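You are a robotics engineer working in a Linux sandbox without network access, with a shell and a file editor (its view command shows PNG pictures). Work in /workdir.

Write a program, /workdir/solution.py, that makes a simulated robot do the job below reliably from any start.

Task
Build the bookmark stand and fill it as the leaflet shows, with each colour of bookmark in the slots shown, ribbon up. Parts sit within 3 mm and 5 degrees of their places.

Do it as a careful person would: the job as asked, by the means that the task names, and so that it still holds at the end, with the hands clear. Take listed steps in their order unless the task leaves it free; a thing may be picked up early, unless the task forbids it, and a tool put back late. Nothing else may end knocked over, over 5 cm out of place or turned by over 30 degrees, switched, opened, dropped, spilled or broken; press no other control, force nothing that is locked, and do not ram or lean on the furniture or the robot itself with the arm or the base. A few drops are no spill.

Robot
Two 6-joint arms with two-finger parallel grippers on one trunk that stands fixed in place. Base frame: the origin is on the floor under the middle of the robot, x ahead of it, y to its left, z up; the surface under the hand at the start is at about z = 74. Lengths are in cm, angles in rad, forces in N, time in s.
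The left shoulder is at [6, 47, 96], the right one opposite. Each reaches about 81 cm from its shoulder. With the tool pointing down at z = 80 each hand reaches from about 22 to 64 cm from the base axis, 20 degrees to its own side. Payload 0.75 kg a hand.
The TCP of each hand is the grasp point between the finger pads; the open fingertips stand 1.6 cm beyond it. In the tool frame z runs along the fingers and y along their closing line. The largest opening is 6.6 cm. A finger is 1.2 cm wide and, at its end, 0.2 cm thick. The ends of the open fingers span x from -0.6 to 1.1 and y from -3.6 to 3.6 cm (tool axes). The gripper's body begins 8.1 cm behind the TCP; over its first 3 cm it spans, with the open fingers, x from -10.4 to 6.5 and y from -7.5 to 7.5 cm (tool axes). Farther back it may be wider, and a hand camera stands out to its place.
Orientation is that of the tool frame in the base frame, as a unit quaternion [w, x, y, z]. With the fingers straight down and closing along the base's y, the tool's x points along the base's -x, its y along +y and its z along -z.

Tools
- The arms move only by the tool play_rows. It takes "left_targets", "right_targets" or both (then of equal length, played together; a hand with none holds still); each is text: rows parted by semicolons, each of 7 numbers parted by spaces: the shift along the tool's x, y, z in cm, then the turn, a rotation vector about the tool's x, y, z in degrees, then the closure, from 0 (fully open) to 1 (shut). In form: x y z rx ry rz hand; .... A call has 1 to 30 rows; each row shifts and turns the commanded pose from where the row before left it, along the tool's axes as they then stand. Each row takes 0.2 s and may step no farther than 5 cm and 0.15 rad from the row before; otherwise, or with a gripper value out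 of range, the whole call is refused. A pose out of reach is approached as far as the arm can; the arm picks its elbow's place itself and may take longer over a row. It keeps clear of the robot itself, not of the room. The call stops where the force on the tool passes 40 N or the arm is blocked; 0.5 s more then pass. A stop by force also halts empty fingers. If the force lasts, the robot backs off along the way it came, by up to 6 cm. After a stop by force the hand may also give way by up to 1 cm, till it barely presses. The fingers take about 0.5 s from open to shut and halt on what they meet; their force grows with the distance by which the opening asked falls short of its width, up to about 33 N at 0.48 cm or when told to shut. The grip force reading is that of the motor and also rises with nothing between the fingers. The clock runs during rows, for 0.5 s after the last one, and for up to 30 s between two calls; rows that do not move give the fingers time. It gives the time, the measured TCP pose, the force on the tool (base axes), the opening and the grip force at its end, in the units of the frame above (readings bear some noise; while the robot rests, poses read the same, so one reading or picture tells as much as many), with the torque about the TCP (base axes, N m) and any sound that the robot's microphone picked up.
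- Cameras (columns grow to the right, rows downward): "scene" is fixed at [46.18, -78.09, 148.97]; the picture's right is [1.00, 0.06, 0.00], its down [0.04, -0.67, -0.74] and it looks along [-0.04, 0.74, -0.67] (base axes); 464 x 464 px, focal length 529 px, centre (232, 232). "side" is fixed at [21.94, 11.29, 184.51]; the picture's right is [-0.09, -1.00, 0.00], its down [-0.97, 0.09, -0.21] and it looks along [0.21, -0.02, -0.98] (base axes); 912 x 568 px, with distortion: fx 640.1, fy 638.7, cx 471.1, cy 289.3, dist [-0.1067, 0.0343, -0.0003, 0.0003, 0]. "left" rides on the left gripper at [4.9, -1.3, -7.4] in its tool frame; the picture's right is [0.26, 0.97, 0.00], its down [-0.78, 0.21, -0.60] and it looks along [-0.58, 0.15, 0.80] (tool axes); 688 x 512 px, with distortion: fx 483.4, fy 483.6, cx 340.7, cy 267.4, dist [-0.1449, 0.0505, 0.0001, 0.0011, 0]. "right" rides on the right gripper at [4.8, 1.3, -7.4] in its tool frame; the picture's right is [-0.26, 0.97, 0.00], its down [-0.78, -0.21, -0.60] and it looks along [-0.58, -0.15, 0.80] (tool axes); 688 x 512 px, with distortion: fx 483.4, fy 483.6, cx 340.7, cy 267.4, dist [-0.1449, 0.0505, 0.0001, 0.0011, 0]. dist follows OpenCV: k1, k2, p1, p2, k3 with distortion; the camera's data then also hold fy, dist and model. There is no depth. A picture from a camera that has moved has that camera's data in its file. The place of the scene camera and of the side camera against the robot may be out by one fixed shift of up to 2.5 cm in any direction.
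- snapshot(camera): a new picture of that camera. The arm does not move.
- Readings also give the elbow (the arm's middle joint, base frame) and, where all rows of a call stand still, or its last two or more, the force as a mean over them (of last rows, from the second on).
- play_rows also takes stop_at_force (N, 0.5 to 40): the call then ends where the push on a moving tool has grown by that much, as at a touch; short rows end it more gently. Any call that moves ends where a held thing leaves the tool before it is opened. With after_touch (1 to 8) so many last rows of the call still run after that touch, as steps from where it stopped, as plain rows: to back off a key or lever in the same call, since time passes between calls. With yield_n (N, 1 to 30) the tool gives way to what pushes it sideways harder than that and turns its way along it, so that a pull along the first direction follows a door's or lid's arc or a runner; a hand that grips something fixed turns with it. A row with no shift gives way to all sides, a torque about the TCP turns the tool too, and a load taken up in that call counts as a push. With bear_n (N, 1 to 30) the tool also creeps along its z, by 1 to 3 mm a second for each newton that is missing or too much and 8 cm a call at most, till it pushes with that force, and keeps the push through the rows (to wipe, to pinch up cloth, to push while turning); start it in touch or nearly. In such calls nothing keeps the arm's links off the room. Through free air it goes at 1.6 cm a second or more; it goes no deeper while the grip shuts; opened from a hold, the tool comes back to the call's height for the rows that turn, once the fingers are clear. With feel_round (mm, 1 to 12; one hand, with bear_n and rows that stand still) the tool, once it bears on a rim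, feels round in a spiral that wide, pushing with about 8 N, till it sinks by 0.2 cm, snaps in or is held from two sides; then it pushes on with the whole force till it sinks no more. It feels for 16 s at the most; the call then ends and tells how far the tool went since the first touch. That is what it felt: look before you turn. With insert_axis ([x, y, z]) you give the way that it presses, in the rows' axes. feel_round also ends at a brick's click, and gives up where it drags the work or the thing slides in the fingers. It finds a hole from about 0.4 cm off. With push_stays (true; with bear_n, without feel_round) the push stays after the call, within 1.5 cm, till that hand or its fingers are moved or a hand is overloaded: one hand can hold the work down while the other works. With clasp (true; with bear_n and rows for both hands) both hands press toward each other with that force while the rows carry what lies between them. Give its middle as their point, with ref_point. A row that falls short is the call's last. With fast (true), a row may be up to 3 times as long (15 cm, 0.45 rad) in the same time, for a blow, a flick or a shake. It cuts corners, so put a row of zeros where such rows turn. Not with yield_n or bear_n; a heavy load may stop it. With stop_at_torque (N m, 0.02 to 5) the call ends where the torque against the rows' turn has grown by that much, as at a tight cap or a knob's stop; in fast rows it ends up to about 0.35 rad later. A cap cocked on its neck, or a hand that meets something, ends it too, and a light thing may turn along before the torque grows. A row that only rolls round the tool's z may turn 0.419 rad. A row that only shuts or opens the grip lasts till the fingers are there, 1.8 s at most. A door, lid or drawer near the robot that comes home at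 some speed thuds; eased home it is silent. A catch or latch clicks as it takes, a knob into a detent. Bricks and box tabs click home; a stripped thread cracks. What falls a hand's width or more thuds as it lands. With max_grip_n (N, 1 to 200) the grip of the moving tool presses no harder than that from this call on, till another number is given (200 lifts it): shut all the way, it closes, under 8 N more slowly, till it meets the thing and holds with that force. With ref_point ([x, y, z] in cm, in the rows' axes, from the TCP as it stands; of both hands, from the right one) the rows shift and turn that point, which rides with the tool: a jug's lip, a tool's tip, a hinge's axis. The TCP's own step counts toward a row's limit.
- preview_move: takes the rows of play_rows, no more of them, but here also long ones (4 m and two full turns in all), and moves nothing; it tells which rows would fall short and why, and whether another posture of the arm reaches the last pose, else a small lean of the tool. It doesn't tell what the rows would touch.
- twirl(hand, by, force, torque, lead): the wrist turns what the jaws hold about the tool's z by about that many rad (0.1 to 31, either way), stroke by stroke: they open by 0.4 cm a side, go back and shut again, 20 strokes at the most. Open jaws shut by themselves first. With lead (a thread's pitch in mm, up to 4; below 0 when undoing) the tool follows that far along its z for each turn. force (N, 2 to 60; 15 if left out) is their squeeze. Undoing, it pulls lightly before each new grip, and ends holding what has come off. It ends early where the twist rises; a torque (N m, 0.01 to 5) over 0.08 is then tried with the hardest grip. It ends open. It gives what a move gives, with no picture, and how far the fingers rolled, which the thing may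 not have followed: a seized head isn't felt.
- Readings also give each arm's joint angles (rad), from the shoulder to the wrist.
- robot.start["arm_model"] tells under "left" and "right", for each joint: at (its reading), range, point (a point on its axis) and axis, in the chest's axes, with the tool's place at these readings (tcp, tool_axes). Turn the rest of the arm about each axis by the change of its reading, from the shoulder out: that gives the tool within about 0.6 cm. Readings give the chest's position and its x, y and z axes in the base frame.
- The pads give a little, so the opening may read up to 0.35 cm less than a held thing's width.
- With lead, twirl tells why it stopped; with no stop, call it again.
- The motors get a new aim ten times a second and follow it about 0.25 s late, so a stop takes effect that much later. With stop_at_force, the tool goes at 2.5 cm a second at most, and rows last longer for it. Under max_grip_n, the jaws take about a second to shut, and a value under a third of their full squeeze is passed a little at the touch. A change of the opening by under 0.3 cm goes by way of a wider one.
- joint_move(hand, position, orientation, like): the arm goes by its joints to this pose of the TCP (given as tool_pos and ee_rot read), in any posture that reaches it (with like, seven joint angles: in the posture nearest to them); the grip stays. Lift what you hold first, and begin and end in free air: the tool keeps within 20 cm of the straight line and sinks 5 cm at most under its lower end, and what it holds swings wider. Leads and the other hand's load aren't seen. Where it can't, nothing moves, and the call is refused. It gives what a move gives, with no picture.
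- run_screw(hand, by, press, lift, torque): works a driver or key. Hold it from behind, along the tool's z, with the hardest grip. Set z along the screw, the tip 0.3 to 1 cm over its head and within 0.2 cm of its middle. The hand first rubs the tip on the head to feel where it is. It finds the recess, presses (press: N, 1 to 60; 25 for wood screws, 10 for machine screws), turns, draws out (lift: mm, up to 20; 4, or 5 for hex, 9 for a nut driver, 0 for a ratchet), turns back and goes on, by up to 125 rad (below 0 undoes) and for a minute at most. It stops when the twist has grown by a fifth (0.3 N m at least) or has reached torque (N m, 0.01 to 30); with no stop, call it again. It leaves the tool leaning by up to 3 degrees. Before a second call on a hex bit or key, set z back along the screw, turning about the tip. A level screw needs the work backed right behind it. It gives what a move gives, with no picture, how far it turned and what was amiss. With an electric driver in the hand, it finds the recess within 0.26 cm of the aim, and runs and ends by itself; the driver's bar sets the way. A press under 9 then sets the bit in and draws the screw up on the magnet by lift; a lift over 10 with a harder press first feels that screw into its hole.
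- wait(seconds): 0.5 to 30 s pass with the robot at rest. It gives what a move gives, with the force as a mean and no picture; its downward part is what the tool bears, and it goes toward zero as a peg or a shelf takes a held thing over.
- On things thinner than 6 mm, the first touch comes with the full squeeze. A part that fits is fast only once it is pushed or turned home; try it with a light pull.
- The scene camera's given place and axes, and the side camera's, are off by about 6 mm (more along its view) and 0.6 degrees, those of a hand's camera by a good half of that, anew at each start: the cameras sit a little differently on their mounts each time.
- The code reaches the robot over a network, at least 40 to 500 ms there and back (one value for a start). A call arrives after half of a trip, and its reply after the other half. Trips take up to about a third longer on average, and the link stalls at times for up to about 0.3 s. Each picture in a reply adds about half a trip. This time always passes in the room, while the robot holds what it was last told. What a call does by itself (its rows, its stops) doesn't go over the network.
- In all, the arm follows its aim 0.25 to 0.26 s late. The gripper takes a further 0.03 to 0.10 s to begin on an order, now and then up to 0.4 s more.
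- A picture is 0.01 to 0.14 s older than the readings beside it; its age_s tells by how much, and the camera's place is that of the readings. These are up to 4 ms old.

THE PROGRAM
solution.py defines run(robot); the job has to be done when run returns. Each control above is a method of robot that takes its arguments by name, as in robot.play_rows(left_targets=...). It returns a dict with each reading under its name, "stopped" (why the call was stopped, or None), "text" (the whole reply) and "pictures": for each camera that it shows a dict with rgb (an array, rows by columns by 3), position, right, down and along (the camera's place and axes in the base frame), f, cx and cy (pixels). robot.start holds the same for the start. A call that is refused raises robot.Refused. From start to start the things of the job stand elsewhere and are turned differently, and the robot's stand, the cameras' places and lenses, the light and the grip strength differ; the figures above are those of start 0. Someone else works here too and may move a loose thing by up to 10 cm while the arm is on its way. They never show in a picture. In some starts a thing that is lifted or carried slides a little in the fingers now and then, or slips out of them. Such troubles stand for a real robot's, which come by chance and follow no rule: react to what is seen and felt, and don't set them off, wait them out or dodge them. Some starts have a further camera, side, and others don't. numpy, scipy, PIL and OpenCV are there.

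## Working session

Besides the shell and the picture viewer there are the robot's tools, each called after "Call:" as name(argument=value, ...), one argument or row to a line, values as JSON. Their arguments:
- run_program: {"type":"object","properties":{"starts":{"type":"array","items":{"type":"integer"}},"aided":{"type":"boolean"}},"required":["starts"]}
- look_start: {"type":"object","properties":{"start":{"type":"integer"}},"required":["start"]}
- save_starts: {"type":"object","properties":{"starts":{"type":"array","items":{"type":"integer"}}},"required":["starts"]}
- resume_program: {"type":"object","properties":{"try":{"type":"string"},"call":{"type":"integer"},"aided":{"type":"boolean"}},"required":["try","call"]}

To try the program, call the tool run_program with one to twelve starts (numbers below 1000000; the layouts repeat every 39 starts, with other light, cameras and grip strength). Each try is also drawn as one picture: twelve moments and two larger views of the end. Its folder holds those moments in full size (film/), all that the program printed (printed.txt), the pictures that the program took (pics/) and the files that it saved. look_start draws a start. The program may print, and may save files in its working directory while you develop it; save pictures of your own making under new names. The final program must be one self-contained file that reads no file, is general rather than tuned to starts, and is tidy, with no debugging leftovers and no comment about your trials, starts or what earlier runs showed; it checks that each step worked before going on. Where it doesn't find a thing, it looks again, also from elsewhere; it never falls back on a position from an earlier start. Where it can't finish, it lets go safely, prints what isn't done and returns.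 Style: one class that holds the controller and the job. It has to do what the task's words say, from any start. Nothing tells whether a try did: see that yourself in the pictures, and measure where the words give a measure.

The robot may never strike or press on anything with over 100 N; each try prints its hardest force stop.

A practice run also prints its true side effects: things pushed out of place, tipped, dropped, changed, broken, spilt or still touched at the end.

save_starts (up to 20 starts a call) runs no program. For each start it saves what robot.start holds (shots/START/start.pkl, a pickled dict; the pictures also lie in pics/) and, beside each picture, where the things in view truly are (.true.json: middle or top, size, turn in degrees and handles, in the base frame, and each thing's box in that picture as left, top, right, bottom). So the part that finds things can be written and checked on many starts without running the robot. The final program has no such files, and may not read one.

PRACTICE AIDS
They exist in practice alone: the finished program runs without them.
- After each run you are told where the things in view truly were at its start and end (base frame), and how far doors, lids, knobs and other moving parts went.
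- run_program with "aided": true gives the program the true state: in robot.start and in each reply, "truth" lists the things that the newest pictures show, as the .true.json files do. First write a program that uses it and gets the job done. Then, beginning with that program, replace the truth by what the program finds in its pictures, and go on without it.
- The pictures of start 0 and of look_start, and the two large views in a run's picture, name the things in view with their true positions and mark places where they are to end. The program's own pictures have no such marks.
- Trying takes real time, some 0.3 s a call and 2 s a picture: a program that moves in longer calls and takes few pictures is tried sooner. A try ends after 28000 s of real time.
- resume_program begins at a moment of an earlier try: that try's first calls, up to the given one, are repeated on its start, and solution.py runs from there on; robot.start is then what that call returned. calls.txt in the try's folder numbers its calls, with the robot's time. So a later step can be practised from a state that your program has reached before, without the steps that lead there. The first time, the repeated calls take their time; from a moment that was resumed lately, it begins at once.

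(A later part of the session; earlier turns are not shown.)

```bash
cd /workdir/dev; cat vis.py
```

```text
from parts import *
#---
# ---------------------------------------------------------------- pictures

# Each material is a stretch in (log red/green, log blue/green), from pale to deep, and a width.
MAT = np.array([-0.223, -0.154], np.float32)
COLOURS = {
    "mat": ((-0.27, -0.15), (-0.19, -0.15), 0.05),
    "white": ((-0.07, -0.13), (0.05, -0.09), 0.06),
    "grey": ((-0.1, -0.13), (0.05, -0.07), 0.12),
    "pine": ((-0.01, -0.25), (0.2, -0.48), 0.075),
    "ply": ((0.08, -0.3), (0.26, -0.6), 0.075),
    "orange": ((0.29, -0.35), (0.55, -0.7), 0.07),
    "rose": ((0.16, -0.06), (0.4, -0.03), 0.07),
    "sky": ((-0.06, 0.02), (-0.14, 0.16), 0.06),
    "green": ((-0.17, -0.19), (-0.52, -0.17), 0.07),
    "pink": ((0.17, -0.05), (0.62, 0.13), 0.08),
    "yellow": ((0.08, -0.7), (0.13, -1.5), 0.11),
    "blue": ((-0.18, 0.07), (-0.44, 0.32), 0.08),
}


def likeness(chroma, colour):
    """From 0 to 1, how well chroma values fit a colour, or any of several parted by spaces. Glare fits all by half."""
    best = 0.6 * chroma[..., 2] * (colour != "mat")
    for name in colour.split():
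        pale, deep, width = (np.float32(value) for value in COLOURS[name])
        run, offset = deep - pale, chroma[..., :2] - pale
        offset = offset - np.clip(offset @ run / (run @ run), 0, 1)[..., None] * run
        best = np.maximum(best, np.exp(-0.5 * (offset[..., 0] ** 2 + offset[..., 1] ** 2) / width ** 2))
    return best


def camera_pose(picture):
    axes = np.array([picture["right"], picture["down"], picture["along"]]).T
    return frame(picture["position"], Rotation.from_matrix(axes).as_matrix())


def develop(picture, cast):
    """Shading, chroma and the robot's dark parts; the mat's known colour gives the colour cast."""
    rgb = picture["rgb"].astype(np.float32)
    soft = cv2.GaussianBlur(rgb, (0, 0), 1.2)
    logs = np.log(soft + 2)
    chroma = logs[..., ::2] - logs[..., 1:2]
    lit = (soft[::4, ::4, 1] > 75) & (soft[::4, ::4, 1] < 245)
    some, greens = chroma[::4, ::4][lit], soft[::4, ::4, 1][lit]
    middle, light = (MAT, 140.0) if cast is None else (MAT + cast.tint, cast.light)
    for radius in (0.13, 0.09, 0.05) if cast is None else (0.06, 0.04):
        near = norm(some - middle, axis=1) < radius
        if near.sum() > 1500:
            middle, light = np.median(some[near], 0), np.median(greens[near])
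    chroma = chroma - (middle - MAT)
    dark = (soft[..., 1] < 0.58 * light) & (norm(chroma - np.float32([-0.02, -0.1]), axis=2) < 0.15)
    dark = cv2.morphologyEx(dark.astype(np.uint8), cv2.MORPH_CLOSE, np.ones((5, 5)))
    _, labels, stats, _ = cv2.connectedComponentsWithStats(cv2.morphologyEx(dark, cv2.MORPH_OPEN, np.ones((9, 9))))
    covered = ((stats[:, 4] > 5000)[labels] & (labels > 0)).astype(np.uint8)
    glare = np.clip((soft.min(2) - 200) / 30, 0, 1)
    return Record(shade=cv2.GaussianBlur(16 * np.sqrt(rgb), (0, 0), 0.8), chroma=np.dstack([chroma, glare]),
                  covered=covered, cast=Record(tint=middle - MAT, light=light),
                  focal=np.array([picture["f"], picture.get("fy", picture["f"])]),
                  centre=np.array([picture["cx"], picture["cy"]]), size=np.array(rgb.shape[1::-1]),
                  distortion=picture.get("dist", np.zeros(5)))


def project(view, points):
    """Pixels of points given in the camera's axes; those well out of its view go far off the picture."""
    depth = np.maximum(points[..., 2], 1e-3)
    x, y = np.clip(points[..., 0] / depth, -2, 2), np.clip(points[..., 1] / depth, -2, 2)
    k1, k2, p1, p2 = view.distortion[:4]
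    r2 = x * x + y * y
    gain = 1 + k1 * r2 + k2 * r2 * r2 + 2 * p1 * y + 2 * p2 * x
    return np.stack([x * gain + p2 * r2, y * gain + p1 * r2], -1) * view.focal + view.centre


def in_picture(view, pixels, border=3):
    return ((pixels > border) & (pixels < view.size - 1 - border)).all(-1)


def pick(image, pixels):
    index = np.clip(np.rint(pixels).astype(int), 0, np.array(image.shape[1::-1]) - 1)
    return image[index[..., 1], index[..., 0]]


def hidden(points, scene):
    """Which points lie behind a solid of the scene, a list of shapes and poses in the camera's axes."""
    behind = np.zeros(len(points), bool)
    for body, pose in scene:
        if not len(body.low):
            continue
        eye, rays = inv(pose)[:3, 3], points @ pose[:3, :3] + 1e-9
        index = np.arange(len(points))
        for low, high in ((body.low.min(0)[None], body.high.max(0)[None]), (body.low + 0.02, body.high - 0.02)):
            a, b = (low - eye) / rays[index, None], (high - eye) / rays[index, None]
            enter, leave = np.minimum(a, b).max(2), np.maximum(a, b).min(2)
            index = index[((enter < leave) & (enter < 1) & (leave > 0)).any(1)]
        behind[index] = True
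    return behind


def visible_edges(view, body, pose, scene):
    """The edge samples of a shape that the camera sees, with the normal in the picture pointing off its face."""
    sight = inv(pose)[:3, 3] - body.points
    sight /= norm(sight, axis=1)[:, None]
    first, second = (sight * body.first).sum(1), (sight * body.second).sum(1)
    points = apply(pose, body.points)
    pixels = project(view, points)
    turned_up = ((np.where(body.convex, np.maximum(first, second), np.minimum(first, second)) > 0.02)
                 & (np.abs((sight * body.along).sum(1)) < 0.995))
    index = np.flatnonzero(turned_up & in_picture(view, pixels) & (pick(view.covered, pixels) == 0))
    share = len(index) / max(turned_up.sum(), 1)
    index = index[~hidden(points[index], scene)]
    points, pixels = points[index], pixels[index]
    slope = np.stack([project(view, points + 1e-3 * axis) - pixels for axis in np.eye(3)], 2) * 1e3
    along = np.einsum("nij,nj->ni", slope, body.along[index] @ pose[:3, :3].T)
    length = norm(along, axis=1)
    normal = along[:, ::-1] * (-1, 1) / length[:, None]
    gradient = np.einsum("nij,ni->nj", slope, normal)
    off_face = np.where((first > second)[index, None], body.second[index], body.first[index]) @ pose[:3, :3].T
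    sign = np.where((gradient * off_face).sum(1) < 0, -1, 1)[:, None]
    return Record(points=points, pixels=pixels, normal=normal * sign, gradient=gradient * sign,
                  outline=np.minimum(first, second)[index] < 0.02, share=share,
                  weight=body.weight[index] * np.minimum(1, length / 15))


def edge_profiles(view, edges, colour, reach):
    """Across each edge sample: the contrast, how much it looks like an edge, and how the colours fit."""
    steps = np.arange(-reach - 3, reach + 4)[None, :, None]
    line = edges.pixels[:, None] + steps * edges.normal[:, None]
    along = (edges.normal[:, ::-1] * (-1, 1))[:, None]

    def read(image, shift=0):
        return cv2.remap(image, (line + shift * along).astype(np.float32), None, cv2.INTER_LINEAR,
                         borderMode=cv2.BORDER_REPLICATE)

    before, after = read(view.shade, -1.5), read(view.shade, 1.5)
    mean = (before + read(view.shade) + after) / 3
    contrast = norm(mean[:, 4:-2] - mean[:, 2:-4], axis=2) / 2
    clean = np.maximum(contrast - 0.4 * norm(before - after, axis=2)[:, 3:-3], 0)
    strength = 0.7 * clean ** 2 / (clean ** 2 + 4) + 0.3 * clean / (clean + 12)
    strength[(pick(view.covered, line) > 0)[:, 3:-3] | ~in_picture(view, line)[:, 3:-3]] = 0.15
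    like = likeness(read(view.chroma), colour)
    inner, outer = np.maximum(like[:, :-6], like[:, 1:-5]), like[:, 6:]
    return contrast, strength, strength * (0.3 + 0.7 * inner) * (1 - 0.4 * outer * edges.outline[:, None]), inner


def scatter_search(appeal, weight, slopes, doubt, offset, rng):
    """The twist within the doubt that puts most edge samples on edges, by ever narrower random draws."""
    reach = appeal.shape[1] // 2
    some = rng.permutation(len(appeal))[:350]
    appeal, slopes = appeal[some].astype(np.float32), slopes[some]
    weight = weight[some] * min(weight.sum(), 80) / weight[some].sum()
    rows, firmness = np.arange(len(some)) * appeal.shape[1], inv(doubt)
    best, cloud = -offset[None], 1.5 * doubt
    for blur in reach / 9 * 0.7 ** np.arange(7):
        draws = best[rng.integers(len(best), size=1000)] + rng.normal(size=(1000, 6)) @ np.linalg.cholesky(cloud).T
        draws[:len(best)] = best
        columns = np.clip(draws @ slopes.T + reach + 0.5, 0, 2 * reach).astype(np.int32)
        score = cv2.GaussianBlur(appeal, (0, 1), max(blur, 0.6)).ravel()[rows + columns] @ weight
        score -= 0.25 * (((draws + offset) @ firmness) * (draws + offset)).sum(1)
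        best = draws[np.argsort(-score)[:30]]
        cloud = 0.6 * np.cov(best.T) + 0.04 * cloud
    return best[0]


def fit_edges(view, members, pose, doubt, scene, rng):
    """Fits a rigid group of shapes, expected at a pose in the camera's axes, to the picture's edges."""
    offset, fit = np.zeros(6), None
    for stage in range(5):
        placed = [(body, pose @ twist(offset) @ local) for body, local in members]
        groups = [(body, visible_edges(view, body, where, scene + placed)) for body, where in placed]
        groups = [(body, edges) for body, edges in groups if len(edges.points)]
        if sum(edges.weight.sum() for _, edges in groups) < 6:
            return None
        points, gradient, weight = (np.concatenate([getattr(edges, key) for _, edges in groups])
                                    for key in ("points", "gradient", "weight"))
        slopes = np.hstack([gradient, np.cross(points, gradient)]) @ adjoint(pose @ twist(offset))
        blur = np.percentile(np.sqrt(((slopes @ doubt) * slopes).sum(1)), 90)
        wide = stage == 0 and blur > 1.2 or stage == 1 and blur > 8
        reach = int(np.clip(3.5 * blur, 6, 14 if stage else 100)) if wide else 3
        contrast, strength, appeal, inner = (np.concatenate(part) for part in zip(
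            *(edge_profiles(view, edges, body.colour, reach) for body, edges in groups)))
        if wide:
            narrowed = doubt if stage == 0 else inv(inv(doubt) + slopes.T @ slopes / (6 * len(slopes)))
            step = scatter_search(appeal, weight, slopes, narrowed, 0 * offset, rng)
            offset = untwist(twist(offset) @ twist(step))
            continue
        peaks = (contrast[:, 1:-1] >= contrast[:, 2:]) & (contrast[:, 1:-1] > contrast[:, :-2])
        rows = np.arange(len(peaks))
        at = 1 + np.argmax(peaks * appeal[:, 1:-1] * np.exp(-np.arange(1 - reach, reach) ** 2 / 8), 1)
        found = peaks[rows, at - 1]
        low, top, high = (contrast[rows, at + k] for k in (-1, 0, 1))
        miss = np.where(found, at - reach + 0.5 * (low - high) / np.minimum(low - 2 * top + high, -1e-6), 0)
        step = np.zeros(6)
        for width in (1.5, 1.0, 0.8, 0.8):
            trust = weight * found * appeal[rows, at] / (1 + ((miss - slopes @ step) / width) ** 2) ** 2
            information = (slopes.T * trust) @ slopes
            step = np.linalg.solve(information + inv(doubt), (slopes.T * trust) @ miss - inv(doubt) @ offset)
        offset = untwist(twist(offset) @ twist(step))
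        on_edge = found & (strength[rows, at] > 0.3) & (np.abs(miss - slopes @ step) < 1.1)
        settled = fit is not None or np.abs(slopes @ step).max() < 0.7
        across = weight[:, None] * slopes[:, :3] ** 2 / (slopes[:, :3] ** 2).sum(1)[:, None]
        fit = Record(pose=pose @ twist(offset), information=information, amount=weight.sum(),
                     weakest=((on_edge @ across + 1.5) / (across.sum(0) + 3)).min(),
                     edges=np.average(on_edge, weights=weight), colour=np.average(inner[:, reach], weights=weight),
                     share=sum(edges.share for _, edges in groups) / len(members),
                     surprise=np.sqrt(offset @ inv(doubt) @ offset))
        if settled:
            break
    return fit


def surface_points(body, count, rng):
    """Random points on the faces of a shape's boxes, the underside left out."""
    size = body.high - body.low
    area = (size.prod(1)[:, None] / size * (2, 2, 1)).ravel()
    box, axis = np.divmod(rng.choice(len(area), count, p=area / area.sum()), 3)
    where = rng.uniform(0.04, 0.96, (count, 3))
    where[np.arange(count), axis] = np.where(axis == 2, 1, rng.integers(2, size=count))
    return body.low[box] + where * size[box]


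def paint(mask, view, corners):
    """Marks the outline of a convex solid, given in the camera's axes."""
    if (corners[:, 2] > 1).all():
        cv2.fillConvexPoly(mask, cv2.convexHull(project(view, corners).astype(np.int32)), 1)


def search_colours(view, camera, taken, members, rest, rng, count=3):
    """The likeliest places on the table of a group of shapes that rests in a given attitude, by colour alone."""
    patches = [(body.colour, apply(rest @ local, surface_points(body, 16 if index else 90, rng)))
               for index, (body, local) in enumerate(members)]
    corners = apply(rest, members[0][0].points)
    low, high = corners.min(0), corners.max(0)
    ring = rng.uniform(-1, 1, (40, 2))
    ring[np.arange(40), np.arange(40) % 2] = np.where(np.arange(40) % 4 < 2, 1, -1)
    ring = np.c_[(low + high)[:2] / 2 + ring * ((high - low)[:2] / 2 + 2), np.full(40, low[2] + 0.5)]
    chroma, free = view.chroma[::2, ::2], (view.covered | taken)[::2, ::2] == 0
    like = {colour: likeness(chroma, colour) for colour in {"mat"} | {colour for colour, _ in patches}}
    strange = 1 - np.max([like[colour] for colour, _ in patches], 0)
    layers = [((like[colour] * (1 - like["mat"]) - 0.7 * like["mat"] - 0.25 * strange) * free, points)
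              for colour, points in patches]
    layers.append((-like[patches[0][0]] * free, ring))

    def look_up(image, points):
        pixels = project(view, apply(inv(camera), points))
        return pick(image, pixels / 2) * in_picture(view, pixels)

    def score(spots):
        rotations, shifts = turn("z", spots[:, 2:]).transpose(0, 2, 1), (spots * (1, 1, 0))[:, None]
        own, *riders, around = (look_up(image, points @ rotations + shifts).mean(1) for image, points in layers)
        riders = np.mean(riders or [own], 0)
        return 0.15 * (own + riders) + 0.7 * np.minimum(own, riders) + around

    spots = rng.uniform((18, -60, -180), (68, 65, 180), (40000, 3))
    anchors = rng.choice(patches[0][1], len(spots))
    anchors = np.einsum("nij,nj->ni", turn("z", spots[:, 2:]), anchors) + spots * (1, 1, 0)
    lure = 1e-6 + np.maximum(look_up(layers[0][0], anchors), 0).astype(float)
    spots = spots[rng.choice(len(spots), 2000, p=lure / lure.sum())] + rng.normal(size=(2000, 3)) * (1, 1, 10)
    marks = score(spots)
    found = []
    for _ in range(count):
        best = spots[np.argmax(marks)]
        for step in (3, 2, 1.2, 0.6, 0.3):
            draws = np.vstack([best, best + step * rng.normal(size=(120, 3)) * (1, 1, 3)])
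            scores = score(draws)
            best = draws[np.argmax(scores)]
        found.append((scores.max(), flat(best[0], best[1], 0, best[2]) @ rest))
        for spot in (best, spots[np.argmax(marks)]):
            marks[(norm(spots[:, :2] - spot[:2], axis=1) < 3) & (np.abs(wrap(spots[:, 2] - spot[2])) < 25)] = -np.inf
    return sorted(found, key=lambda item: -item[0])
```

```bash
cd /workdir/dev; cat core.py
```

```text
from vis import *
from arm import *
#---
# ---------------------------------------------------------------- the robot and its job

HANDS = ("left", "right")
OTHER = {"left": "right", "right": "left"}
HOME = {"left": frame((27, 42, 108), facing(-10)), "right": frame((27, -42, 108), facing(10))}
RAILS = ("rail 1", "rail 2")
BOOKMARKS = tuple(f"bookmark {number}" for number in range(1, 9))
WORKPLACE = flat(29, 4, TABLE, -90)
NUDGE = spread(0.12, 0.12, 0.001, 0.002, 0.002, 0.5)
FLATNESS = spread(0.01, 0.01, 0.02, 0.05, 0.05, 0.05)
SLOP = spread(0.08, 0.08, 0.08, 0.2, 0.2, 0.2)
ROUGH = spread(0.1, 0.1, 0.1, 0.4, 0.4, 0.4)
SETTLING = spread(0.1, 0.1, 0.12, 2.0, 0.6, 0.5)
SEATED = spread(0.04, 0.04, 0.02, 2.0, 0.1, 0.2)
SPHERE = Rotation.create_group("O").apply((0.36, 0.36, 0.86))
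JITTER = spread(0.012, 0.012, 0.012, 0.08, 0.08, 0.08)


class Trouble(Exception):
    """A step did not work."""


class BookmarkStand:
    """Controls both arms, keeps one joint estimate of arms, cameras and parts, and does the job."""

    def __init__(self, robot):
        self.robot = robot
        self.reading = robot.start
        self.rng = np.random.default_rng(0)
        self.nodes, self.doubt = {}, np.zeros((0, 0))
        self.links = {hand: arm_links(robot.start, hand) for hand in HANDS}
        self.arms, self.steps = {}, leaflet_steps()
        for hand in HANDS:
            links, tool = self.links[hand], self.read_tool(hand)
            picture = robot.start["pictures"].get(hand) or robot.snapshot(camera=hand)["pictures"][hand]
            self.arms[hand] = Record(links=links, angles=inverse(links, tool), offsets=np.zeros(6), command=tool,
                                     opening=WIDEST, learnt=np.zeros((2, 6)), way=np.zeros(6), in_step=False,
                                     mount=inv(tool) @ camera_pose(picture), view=develop(picture, None))
            self.add(hand + " shoulder", None, frame(links.shoulder), spread(0.4, 0.4, 0.3, 0.15, 0.15, 0.1))
            self.add(hand + " joints", hand + " shoulder", np.eye(4), np.diag(np.radians([1.2, 0.6, 0.8, 3, 2, 1]) ** 2))
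            self.add(hand + " flange", hand + " joints", np.eye(4), spread(0.15, 0.1, 0.15, 0.3, 0.3, 0.3))
            self.add(hand, hand + " flange", np.eye(4), SLOP)
            self.add(hand + " camera", hand, self.arms[hand].mount, spread(0.3, 0.3, 0.5, 0.3, 0.3, 0.4))
            self.pose_joints(hand)
            self.absorb(self.sensitivity(hand), np.diag([4.0, 4, 4, 0, 0, 0]), JITTER)
        self.lay_out_kit()

    def note(self, *items):  #DEV
        pass  #DEV

    # ------------------------------------------------------------ the estimate

    def add(self, name, parent, pose, doubt, body=None):
        """Enters a frame with its pose on its parent, or starts its estimate anew."""
        if name not in self.nodes:
            self.nodes[name] = Record(block=slice(len(self.doubt), len(self.doubt) + 6), gain=np.eye(6), shape=None)
            self.doubt = np.pad(self.doubt, (0, 6))
        node = self.nodes[name]
        node.parent, node.pose, node.shape, node.lost = parent, pose, body or node.shape, False
        self.doubt[node.block] = self.doubt[:, node.block] = 0
        self.doubt[node.block, node.block] = doubt

    def where(self, name):
        if name is None:
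            return np.eye(4)
        return self.where(self.nodes[name].parent) @ self.nodes[name].pose

    def relative(self, name, origin):
        return inv(self.where(origin)) @ self.where(name)

    def sensitivity(self, name, origin=None):
        """How errors of the whole estimate move a frame against another, in its own axes."""
        if name is None:
            return np.zeros((6, len(self.doubt)))
        node = self.nodes[name]
        rows = adjoint(inv(node.pose)) @ self.sensitivity(node.parent)
        rows[:, node.block] += node.gain
        return rows if origin is None else rows - adjoint(self.relative(origin, name)) @ self.sensitivity(origin)

    def doubt_of(self, name, origin=None):
        rows = self.sensitivity(name, origin)
        return rows @ self.doubt @ rows.T

    def loosen(self, name, doubt):
        block = self.nodes[name].block
        self.doubt[block, block] += doubt

    def attach(self, name, parent, doubt):
        """Lets a thing ride on another frame from where it is now."""
        node = self.nodes[name]
        change = np.eye(len(self.doubt))
        change[node.block] = self.sensitivity(name, parent)
        node.pose, node.parent = self.relative(name, parent), parent
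        self.doubt = change @ self.doubt @ change.T
        self.loosen(name, doubt)

    def pose_joints(self, hand):
        arm, node = self.arms[hand], self.nodes[hand + " joints"]
        tool, node.gain, _ = forward(arm.links, arm.angles + arm.offsets)
        node.pose = frame(-arm.links.shoulder) @ tool

    def set_angles(self, hand, tool):
        """Takes in a read pose; the part of the arm's error that depends on posture fades with the way gone."""
        arm, node = self.arms[hand], self.nodes[hand]
        kept = np.exp(-separation(forward(arm.links, arm.angles)[0], tool) / 40)
        arm.angles = inverse(arm.links, tool)
        node.pose = twist(kept * untwist(node.pose))
        self.doubt[node.block] *= kept
        self.doubt[:, node.block] *= kept
        self.loosen(hand, (1 - kept ** 2) * SLOP)
        self.pose_joints(hand)

    def absorb(self, rows, information, noise):
        cross = self.doubt @ rows.T
        self.doubt -= cross @ information @ inv(np.eye(6) + (rows @ cross + noise) @ information) @ cross.T
        self.doubt = (self.doubt + self.doubt.T) / 2

    def correct(self, name, origin, pose, information, noise):
        """Kalman update from the fitted pose of one frame on another."""
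        rows, prior = self.sensitivity(name, origin), self.doubt_of(name, origin)
        expected = self.relative(name, origin)
        goal = expected @ twist(prior @ inv(prior + noise) @ untwist(inv(expected) @ pose))
        for _ in range(2):
            miss = untwist(inv(self.relative(name, origin)) @ goal)
            change = self.doubt @ rows.T @ np.linalg.solve(prior + 0.01 * noise, miss)
            for key, node in self.nodes.items():
                if key.endswith("joints"):
                    self.arms[key.split()[0]].offsets += change[node.block]
                    self.pose_joints(key.split()[0])
                else:
                    node.pose = node.pose @ twist(change[node.block])
        self.absorb(self.sensitivity(name, origin), information, noise)

    def known(self, name):
        return name is None or not self.nodes[name].lost and self.known(self.nodes[name].parent)

    def things(self):
        return [name for name, node in self.nodes.items() if node.shape and self.known(name)]

    def family(self, name):
        """A thing and all that rides on it."""
        return [name] + [member for child, node in self.nodes.items() if node.parent == name and not node.lost
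                         for member in self.family(child)]

    def held(self, hand):
        return next((name for name in self.things() if self.nodes[name].parent == hand), None)

    # ------------------------------------------------------------ seeing

    def snap(self, hand):
        """A new picture from a hand, with both grippers masked out."""
        arm = self.arms[hand]
        picture = self.robot.snapshot(camera=hand)["pictures"][hand]
        self.set_angles(hand, camera_pose(picture) @ inv(arm.mount))
        view = arm.view = develop(picture, arm.view.cast)
        view.camera, view.fits = hand + " camera", {}
        for owner in HANDS:
            for side in (-1, 1):
                corners = finger_corners(self.reading[owner + "_opening"], side)
                corners = [*corners, *(1.7 * corners[4:] - 0.7 * corners[:4])]
                paint(view.covered, view, apply(self.relative(owner, view.camera), corners))
        other = OTHER[hand]
        centres, radii = arm_balls(self.links[other], self.where(other)[None], hand_balls(other, self.reading[other + "_opening"]))
        for centre, radius in zip(apply(inv(self.where(view.camera)), centres[0, 6:]), radii[6:]):
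            paint(view.covered, view, centre + 0.85 * radius * SPHERE)
        view.covered = cv2.dilate(view.covered, np.ones((9, 9)))
        return view

    def scene(self, view, without=()):
        return [(self.nodes[name].shape, self.relative(name, view.camera))
                for name in self.things() if name not in without]

    def try_fit(self, view, name, slack=JITTER, together=False, start=None):
        names = self.family(name) if together else [name]
        members = [(self.nodes[member].shape, self.relative(member, name)) for member in names]
        fit = fit_edges(view, members, self.relative(name, view.camera) if start is None else start,
                        self.doubt_of(name, view.camera) + slack, self.scene(view, names), self.rng)
        if fit:
            least = 0.36 if self.nodes[name].shape.colour == "white" else 0.48
            fit.good = fit.edges > least and fit.colour > 0.3 and fit.surprise < 6
        return fit

    def update(self, view, names=None):
        """Fits the things in a picture one by one, the best known and best seen first."""
        scene, seen = self.scene(view), {}
        for name in names or self.things():
            pose = self.relative(name, view.camera)
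            edges = visible_edges(view, self.nodes[name].shape, pose, scene)
            if edges.weight.sum() > 6:
                slopes = np.hstack([edges.gradient, np.cross(edges.points, edges.gradient)]) @ adjoint(pose)
                seen[name] = (edges.weight.sum(), slopes.T @ slopes / len(slopes))

        def blur(name):
            return np.sqrt((self.doubt_of(name, view.camera) * seen[name][1]).sum())

        def promise(name):
            return sum(seen[member][0] for member in self.family(name) if member in seen) / (3 + blur(name))

        while seen:
            name = max(seen, key=promise)
            if blur(name) > 4 and len(self.family(name)) > 1:
                fit = self.try_fit(view, name, ROUGH, together=True)
                if fit and fit.good and fit.amount > 2 * blur(name):
                    self.correct(name, view.camera, fit.pose, fit.information, ROUGH)
            fit = self.try_fit(view, name) if seen[name][0] > min(1.5 * blur(name), 30) else None
            if fit:
                view.fits[name] = fit
                if fit.good:
                    self.correct(name, view.camera, fit.pose, fit.information, JITTER)
            del seen[name]
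        return view

    def calibrate_camera(self, hand, view):
        """Finds where the camera sits on its hand from the outline of the open fingers."""
        bare = Record(**{**vars(view), "covered": 0 * view.covered})
        fits = [fit_edges(bare, [(fingers_shape(), np.eye(4))], self.relative(hand, view.camera),
                          self.doubt_of(hand, view.camera) + JITTER, [], self.rng) for _ in range(4)]
        fit = max(filter(None, fits), key=lambda fit: fit.edges, default=None)
        if fit is None or fit.edges < 0.8:
            return False
        self.correct(hand, view.camera, fit.pose, fit.information / 4, JITTER)
        return True

    # ------------------------------------------------------------ moving

    def read_tool(self, hand):
        waist, shoulder, _, elbow, roll, pitch, spin = self.reading[hand + "_joint angles"]
        sign = self.links[hand].mirror
        return forward(self.links[hand], (sign * waist, shoulder, elbow - np.pi / 2, sign * roll, pitch, sign * spin))[0]

    def as_read(self, hand, poses):
        """The joint angles that will be read when the tool truly is at these poses."""
        arm = self.arms[hand]
        ideal = frame(arm.links.shoulder) @ inv(self.where(hand + " shoulder")) @ poses
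        return inverse(arm.links, ideal @ self.relative(hand + " joints", hand)) - arm.offsets

    def play(self, hand, commands, **options):
        """Sends commanded poses as rows; tells whether they all ran."""
        arm = self.arms[hand]
        rows = []
        for command in commands:
            step = untwist(inv(arm.command) @ command)
            count = int(max(norm(step[:3]) / 4.8, norm(step[3:]) / 0.145)) + 1
            for index in range(count):
                shift = twist(-step * index / count)[:3, :3] @ step[:3] / count
                rows.append([*shift, *np.degrees(step[3:] / count), 1 - arm.opening / WIDEST])
            arm.command = command
        for first in range(0, len(rows), 30):
            text = "; ".join(" ".join(f"{value:.4f}" for value in row) for row in rows[first:first + 30])
            self.reading = self.robot.play_rows(**{hand + "_targets": text}, **options)
            self.set_angles(hand, self.read_tool(hand))
            done = not self.reading["stopped"] and "out of reach" not in self.reading["text"]
            if not done:
                arm.command, arm.in_step = self.read_tool(hand), False
            self.check_hold(hand)
            if not done:
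                break
        return done

    def check_hold(self, hand):
        """Notices a part that has left the fingers."""
        name = self.held(hand)
        if name and not self.arms[hand].opening and (self.reading[hand + "_opening"] < 0.1
                                                     or "left the tool" in (self.reading["stopped"] or "")):
            self.note("DROP", name, self.where(name), self.reading[hand + "_opening"], self.reading["text"][-200:])
            self.attach(name, None, ROUGH)
            self.nodes[name].lost = True
            raise Trouble(f"the {name} slipped out of the fingers")

    def renew_command(self, hand):
        """Rows only give steps, so after a call that fell short the aim is set outright. Needs free air."""
        arm = self.arms[hand]
        aim = forward(arm.links, arm.angles + joint_play(arm.links, arm.angles)[0])[0]
        try:
            self.reading = self.robot.joint_move(
                hand=hand, position=aim[:3, 3].tolist(), like=list(self.reading[hand + "_joint angles"]),
                orientation=np.roll(Rotation.from_matrix(aim[:3, :3]).as_quat(), 1).tolist())
        except self.robot.Refused:
            return
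        self.set_angles(hand, self.read_tool(hand))
        arm.command, arm.in_step, arm.learnt = aim, not self.reading["stopped"], np.zeros((2, 6))

    def follow(self, hand, poses, learn=True, hold=1, **options):
        """Runs through true tool poses, each joint's aim leading it by its sag and friction."""
        arm = self.arms[hand]
        turning = start = arm.angles
        spare = inverse(arm.links, arm.command) - start - joint_play(arm.links, start)[0]
        way, commands = np.zeros(6), []
        for angles in self.as_read(hand, np.array(poses)):
            moved = np.abs(angles - turning) > 6e-4
            way, turning = np.where(moved, np.sign(angles - turning), way), np.where(moved, angles, turning)
            sag, friction = joint_play(arm.links, angles)
            lead = np.where(way == 0, spare, way * friction + np.where(way > 0, *arm.learnt))
            commands.append(forward(arm.links, turning + sag + lead)[0])
        done = self.play(hand, commands + commands[-1:] * hold, **options)
        arm.way = np.where(way == 0, arm.way, way) * done
        if done and learn:
            short = np.clip(turning - arm.angles, -0.015, 0.015) * np.abs(way)
            arm.learnt = np.clip(arm.learnt + short * (0.4 + 0.15 * np.array([way, -way])), -0.04, 0.04)
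        return done

    def move(self, hand, *goals, speed=3.0, **options):
        """Moves along straight legs at so many cm a row."""
        poses = [self.where(hand)]
        for goal in goals:
            poses += list(between(poses[-1], goal, eased(separation(poses[-1], goal), speed)))
        return self.follow(hand, poses[1:], **options)

    def miss(self, hand, goal, points):
        """How far from their places some points that ride on the tool are, if the tool is to be at a goal."""
        return norm((apply(self.where(hand), points) - apply(goal, points)) * (1, 1, 0.5), axis=-1).max()

    def settle(self, hand, goal, points, tolerance=0.1):
        """Edges each joint the rest of the way; one that has to turn back first crosses its dead band."""
        arm = self.arms[hand]
        wanted = self.as_read(hand, goal)
        for _ in range(3):
            if self.miss(hand, goal, points) < tolerance:
                return True
            short, jacobian = wanted - arm.angles, forward(arm.links, wanted)[1]
            lever = norm(jacobian[:3].T[:, None] + np.cross(jacobian[3:].T[:, None], points), axis=2).max(1)
            way = np.sign(short) * (np.abs(short) * lever > 0.5 * tolerance)
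            lead = np.abs(way) * (0.8 * short + 0.7 * (way - arm.way) * joint_play(arm.links, wanted)[1])
            arm.way = np.where(way == 0, arm.way, way)
            if not self.play(hand, [forward(arm.links, inverse(arm.links, arm.command) + lead)[0]] * 2):
                break
        return self.miss(hand, goal, points) < tolerance

    def grip(self, hand, opening, **options):
        """Opens or shuts the fingers, each joint's aim amid its dead band so that the arm stays put."""
        arm = self.arms[hand]
        arm.opening, arm.way = opening, np.zeros(6)
        rest = arm.angles + joint_play(arm.links, arm.angles)[0] + arm.learnt.mean(0)
        self.play(hand, [forward(arm.links, rest)[0]] * 3, **options)
        return self.reading[hand + "_opening"]
```

```bash
cd /workdir/dev; cat plan.py find.py
```

```text
#---

    # ------------------------------------------------------------ planning

    def room(self):
        """Boxes that no arm may enter: the table, the robot's own stand, and what stands behind and beside the rack."""
        rack = self.where("room") if "room" in self.nodes else flat(49, 28, TABLE, -90)
        leaflet = rack @ frame((0, 14, 0), turn("x", -30))
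        return [(np.eye(4), np.array([(-99, -99, 0), (-99, -99, 0)]), np.array([(199, 99, TABLE), (17.5, 99, 85)])),
                (rack, np.array([(-99, -99, 0), (20, 16, 0)]), np.array([(-37, 99, 199), (199, 99, 10)])),
                (leaflet, np.array([(-23, 0, 0)]), np.array([(23, 9, 32)]))]

    def distances(self, points, ignore=(), room=True):
        """How far points are from the room and from the things that no hand holds, up to 12 cm."""
        ignore = [*ignore, *map(self.held, HANDS)]
        solids = [(self.where(name), self.nodes[name].shape.low, self.nodes[name].shape.high)
                  for name in self.things() if name not in ignore]
        nearest = np.full(points.shape[:-1], 12.0)
        for pose, low, high in solids + (self.room() if room else []):
            local = apply(inv(pose), points)
            near = box_distance(local, low.min(0)[None], high.max(0)[None]) < nearest
            nearest[near] = np.minimum(nearest[near], box_distance(local[near], low, high))
        return nearest

    def load_balls(self, hand):
        name, balls = self.held(hand), hand_balls(hand, self.reading[hand + "_opening"])
        if name is None:
            return balls
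        probes = apply(self.relative(name, hand), self.nodes[name].shape.probes)
        return np.vstack([balls, np.c_[probes, np.full(len(probes), 0.3)]])

    def clearance(self, hand, poses, balls=None, ignore=(), other=True):
        """For each tool pose, how far the arm and its load stay from everything else."""
        centres, radii = arm_balls(self.arms[hand].links, poses, self.load_balls(hand) if balls is None else balls)
        free = (self.distances(centres, ignore) - radii).min(1)
        return np.minimum(free, self.arm_gap(OTHER[hand], centres, radii) - 1) if other else free

    def arm_gap(self, hand, centres, radii, poses=()):
        """How far sets of balls stay from an arm, as it stands and in any of some poses."""
        poses = np.array([self.where(hand), *poses])
        others, sizes = arm_balls(self.arms[hand].links, poses, self.load_balls(hand))
        gaps = cdist(centres.reshape(-1, 3), others.reshape(-1, 3)) - np.tile(sizes, len(poses))
        return (gaps.min(1).reshape(centres.shape[:2]) - radii).min(1)

    def reach(self, hand, poses):
        """How far the joints stay from their limits at these true tool poses."""
        angles = self.as_read(hand, poses)
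        return np.minimum(angles - JOINT_LOW, JOINT_HIGH - angles).min(-1)

    def route(self, hand, goal, attempts=60):
        """A way for the joints to a tool pose, bowed as far as needed to keep clear; and how clear it is."""
        links, here = self.arms[hand].links, self.where(hand)
        first, last = inverse(links, here), inverse(links, goal)
        parts = np.linspace(0, 1, 41)[:, None]
        blend = np.hstack([(1 - parts) ** 3, 3 * parts * (1 - parts) ** 2, 3 * parts ** 2 * (1 - parts), parts ** 3])
        ends = np.minimum(self.clearance(hand, np.array([here, goal])), 3) - 0.2
        best = (-np.inf, None)
        if self.arm_gap(OTHER[hand], *arm_balls(links, goal[None], self.load_balls(hand)))[0] < 4:
            return best
        for attempt in range(attempts):
            shifts = np.tile((0.0, 0, (0, 4, 8, 14, 22, 32)[attempt % 6]), (2, 1)) + self.rng.normal(size=(2, 3)) * 2 * (attempt // 6)
            bows = inverse(links, np.array([frame(shifts[0]) @ here, frame(shifts[1]) @ goal]))
            bows[:, 5] = (first[5], last[5]) + wrap(bows[:, 5] - (first[5], last[5]), 2 * np.pi)
            poses = tool_poses(links, blend @ np.vstack([first, np.clip(bows, JOINT_LOW, JOINT_HIGH), last]))
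            needed = np.minimum(3, (ends + 0.15 * cdist(poses[:, :3, 3], poses[[0, -1], :3, 3])).min(1))
            best = max(best, ((self.clearance(hand, poses) - needed).min(), poses), key=lambda item: item[0])
            if best[0] >= 0:
                break
        return best

    def travel(self, hand, goal, speed=4.5):
        """Takes a hand to a pose through free air; the other arm makes way if it must."""
        other = OTHER[hand]
        spare, poses = self.route(hand, goal, 4 if self.held(hand) else 24)
        if spare < 0:
            if not self.held(other) and separation(self.where(other), HOME[other]) > 5:
                other_spare, other_poses = self.route(other, HOME[other])
                if other_spare > -1:
                    self.glide(other, other_poses, speed)
            spare, poses = self.route(hand, goal)
        if spare < -1.5:
            raise Trouble(f"the {hand} arm finds no free way")
        self.glide(hand, poses, speed)
        if not self.arms[hand].in_step and self.clearance(hand, goal[None])[0] > 0.8:
            self.renew_command(hand)

    def glide(self, hand, poses, speed):
        links = self.arms[hand].links
        gone = np.cumsum([0] + [separation(a, b) + 1e-6 for a, b in zip(poses, poses[1:])])
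        angles = [np.interp(gone[-1] * eased(gone[-1], speed), gone, joint) for joint in inverse(links, poses).T]
        if not self.follow(hand, tool_poses(links, np.transpose(angles))):
            raise Trouble(f"the {hand} arm was stopped on its way: {self.reading['stopped']}")

    def viewpoint(self, hand, points, distance, heading=None, pitch=55, avoid=()):
        """A free tool pose whose camera has a clear sight of some points, about along a heading and a pitch."""
        count, arm, target = 600, self.arms[hand], points.mean(0)
        outward = np.degrees(np.arctan2(*(target - arm.links.shoulder)[1::-1]))
        wishes = np.array([outward if heading is None else heading, pitch, 0, distance, 0, 0])
        offsets = self.rng.normal(size=(count, 6)) * self.rng.uniform(0.2, 1.5, (count, 1))
        choices = wishes + offsets * (30, 14, 10, 0.2 * distance, 0.06, 0.06)
        axes = turn("ZYX", choices[:, :3])
        sight = np.c_[choices[:, 4], choices[:, 5] - 0.16, np.ones(count)]
        aside = Rotation.from_rotvec(np.cross(sight / norm(sight, axis=1)[:, None], (0, 0, 1))).as_matrix()
        eyes = target - axes[:, :, 0] * np.maximum(choices[:, 3:4], 14)
        poses = frames(eyes, axes[:, :, [1, 2, 0]] @ aside) @ self.relative(hand, hand + " camera")
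        cost = (offsets ** 2).sum(1) + 20 * np.maximum(0.25 - self.reach(hand, poses), 0)
        chosen = np.flatnonzero(self.reach(hand, poses) > 0.05)
        poses, eyes, cost = poses[chosen], eyes[chosen], cost[chosen]
        if len(chosen):
            free = np.minimum(self.clearance(hand, poses, other=False),
                              self.arm_gap(OTHER[hand], *arm_balls(arm.links, poses, self.load_balls(hand)), avoid) - 2)
            cost += 1000 * (free < 3.2)
            for point in points:
                rays = eyes[:, None] + np.linspace(0, 0.8, 12)[:, None] * (point - eyes)[:, None]
                past_arm = self.arm_gap(OTHER[hand], rays, np.zeros(12), avoid)
                past_things = self.distances(rays).min(1)
                cost += (0.7 * np.maximum(4 - past_arm, 0) + 4 * np.clip(1 - past_things, 0, 2)) / len(points)
        if not len(chosen) or cost.min() > 1000:
            return None
        return poses[np.argmin(cost)]
#---

    # ------------------------------------------------------------ finding things

    def lay_out_kit(self):
        """Enters the things of the kit; the rack, the holder and the loose parts are yet to be found."""
        self.add("rack", None, np.eye(4), ROUGH, rack_shape())
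        for name, x in (("side 1", -7.2), ("side 2", 7.2)):
            self.add(name, "rack", flat(x, 9.4, 3.8), spread(0.1, 0.06, 0.06, 1, 0.5, 0.4), side_shape())
        for name, y, height, colour in (("sign", 0.8, 4.0, "rose"), ("back board", 5.0, 5.6, "sky")):
            self.add(name, "rack", flat(0, y, 0.8), spread(0.2, 0.06, 0.03, 1.5, 0.1, 0.3),
                     shape(*notched(0.2, height, 1.0), colour))
        self.add("holder", None, np.eye(4), ROUGH, holder_shape())
        for index, name in enumerate(BOOKMARKS):
            self.add(name, "holder", flat((index % 4 - 1.5) * 5.8, 9 * (index // 4) - 4.5, 1.0),
                     spread(0.08, 0.06, 0.03, 1.5, 0.4, 0.8), bookmark_shape("green pink yellow blue"))
        self.add("base", None, np.eye(4), ROUGH, base_shape())
        for name in RAILS:
            self.add(name, None, np.eye(4), ROUGH, rail_shape())
        for name in ("rack", "holder", "base", *RAILS):
            self.nodes[name].lost = True

    def missing(self):
        return [name for name, node in self.nodes.items() if node.lost]

    def suppose(self, name, pose, view):
        """Puts a thing where a search by colour saw it."""
        lying = spread(30, 30, 0.4, 3, 1.5, 90) if name in RAILS else spread(30, 30, 0.02, 0.05, 0.05, 90)
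        self.add(name, None, pose, lying)
        self.absorb(self.sensitivity(name, view.camera), inv(spread(1, 0.8, 1e4, 1e4, 1e4, 3)), JITTER)

    def discover(self, view, name):
        """Searches a picture for a thing and what rides on it."""
        taken = np.zeros_like(view.covered)
        for other in self.things():
            body = self.nodes[other].shape
            if body.colour != "white":
                paint(taken, view, apply(self.relative(other, view.camera), body.points))
        members = [(self.nodes[member].shape, self.relative(member, name)) for member in self.family(name)]
        rest, found = flat(0, 0, TABLE + 0.4 * (name in RAILS)), []
        for score, pose in search_colours(view, self.where(view.camera), taken, members, rest, self.rng):
            self.suppose(name, pose, view)
            fit = None
            for _ in range(2 if score > 0.08 else 0):
                fit = self.try_fit(view, name, ROUGH, together=True, start=fit and fit.pose)
                self.note("cand", name, score, pose, fit)
                if fit and fit.good and fit.share > 0.45 and fit.edges * fit.colour > (0.28 if members[1:] else 0.55):
                    found.append((fit.edges * fit.colour * fit.share, pose, fit))
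                if not fit or fit.edges > 0.8 or fit.colour < 0.35:
                    break
        self.nodes[name].lost = True
        if found:
            _, pose, fit = max(found, key=lambda item: item[0])
            self.suppose(name, pose, view)
            self.correct(name, view.camera, fit.pose, fit.information, ROUGH)
            self.update(view, self.family(name))
            if name == "rack" and "room" not in self.nodes:
                self.add("room", None, flat(*self.where("rack")[:3, 3], -90), JITTER)

    def refit(self, view, name, slack):
        """Looks for a thing farther round its place; tells whether it is there."""
        for scale in (1, 9):
            fit = self.try_fit(view, name, scale * slack + ROUGH, together=True)
            if fit and fit.good and fit.weakest > 0.3:
                self.note("refit", name, inv(self.relative(name, view.camera)) @ fit.pose, fit.edges, fit.weakest)
                self.loosen(name, scale * slack)
                self.correct(name, view.camera, fit.pose, fit.information, ROUGH)
                self.update(view, self.family(name))
                return True
        return False

    def sees(self, view, name, slack):
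        """Whether a picture shows a thing at its place or near it."""
        fit = view.fits.get(name)
        return bool(fit) and (fit.good or fit.amount > 30 and self.refit(view, name, slack))

    def read_colours(self, view):
        """Names the colour of each bookmark whose face is well in view."""
        face = np.array([(x, 0, z) for x in np.linspace(-1.7, 1.7, 5) for z in np.linspace(4, 13, 10)])
        for name in BOOKMARKS:
            body, pose = self.nodes[name].shape, self.relative(name, view.camera)
            turned = pose[:3, 1] @ pose[:3, 3] / norm(pose[:3, 3])
            if " " in body.colour and name in view.fits and view.fits[name].good and abs(turned) > 0.25:
                points = apply(pose, face - (0, 0.16 * np.sign(turned), 0))
                pixels = project(view, points[~hidden(points, self.scene(view))])
                chroma = pick(view.chroma, pixels[in_picture(view, pixels) & (pick(view.covered, pixels) == 0)])
                if len(chroma) >= 15:
                    votes = sorted((likeness(chroma, colour).mean(), colour) for colour in body.colour.split())
                    self.note("colour", name, *votes[-1], *votes[-2])
                    if votes[-1][0] > 0.2 + 2 * votes[-2][0]:
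                        body.colour = votes[-1][1]

    def look(self, hand):
        """Takes a picture, corrects the estimate with it and searches it for what has moved or is missing."""
        view = self.update(self.snap(hand))
        for name in self.things():
            fits = [view.fits[member] for member in self.family(name) if member in view.fits]
            failed = sum(fit.amount for fit in fits if not fit.good)
            if self.nodes[name].parent is None and failed > 70 + 3 * sum(fit.amount for fit in fits if fit.good):
                self.nodes[name].lost = not self.refit(view, name, spread(0.5, 0.5, 0.01, 0.02, 0.02, 2))
        for name in self.missing():
            self.discover(view, name)
        self.read_colours(view)
        return view

    def look_at(self, hand, points, distance, heading=None, pitch=55, avoid=()):
        pose = self.viewpoint(hand, np.array(points, float, ndmin=2), distance, heading, pitch, avoid)
        if pose is None:
            return None
        self.travel(hand, pose)
        return self.look(hand)
```

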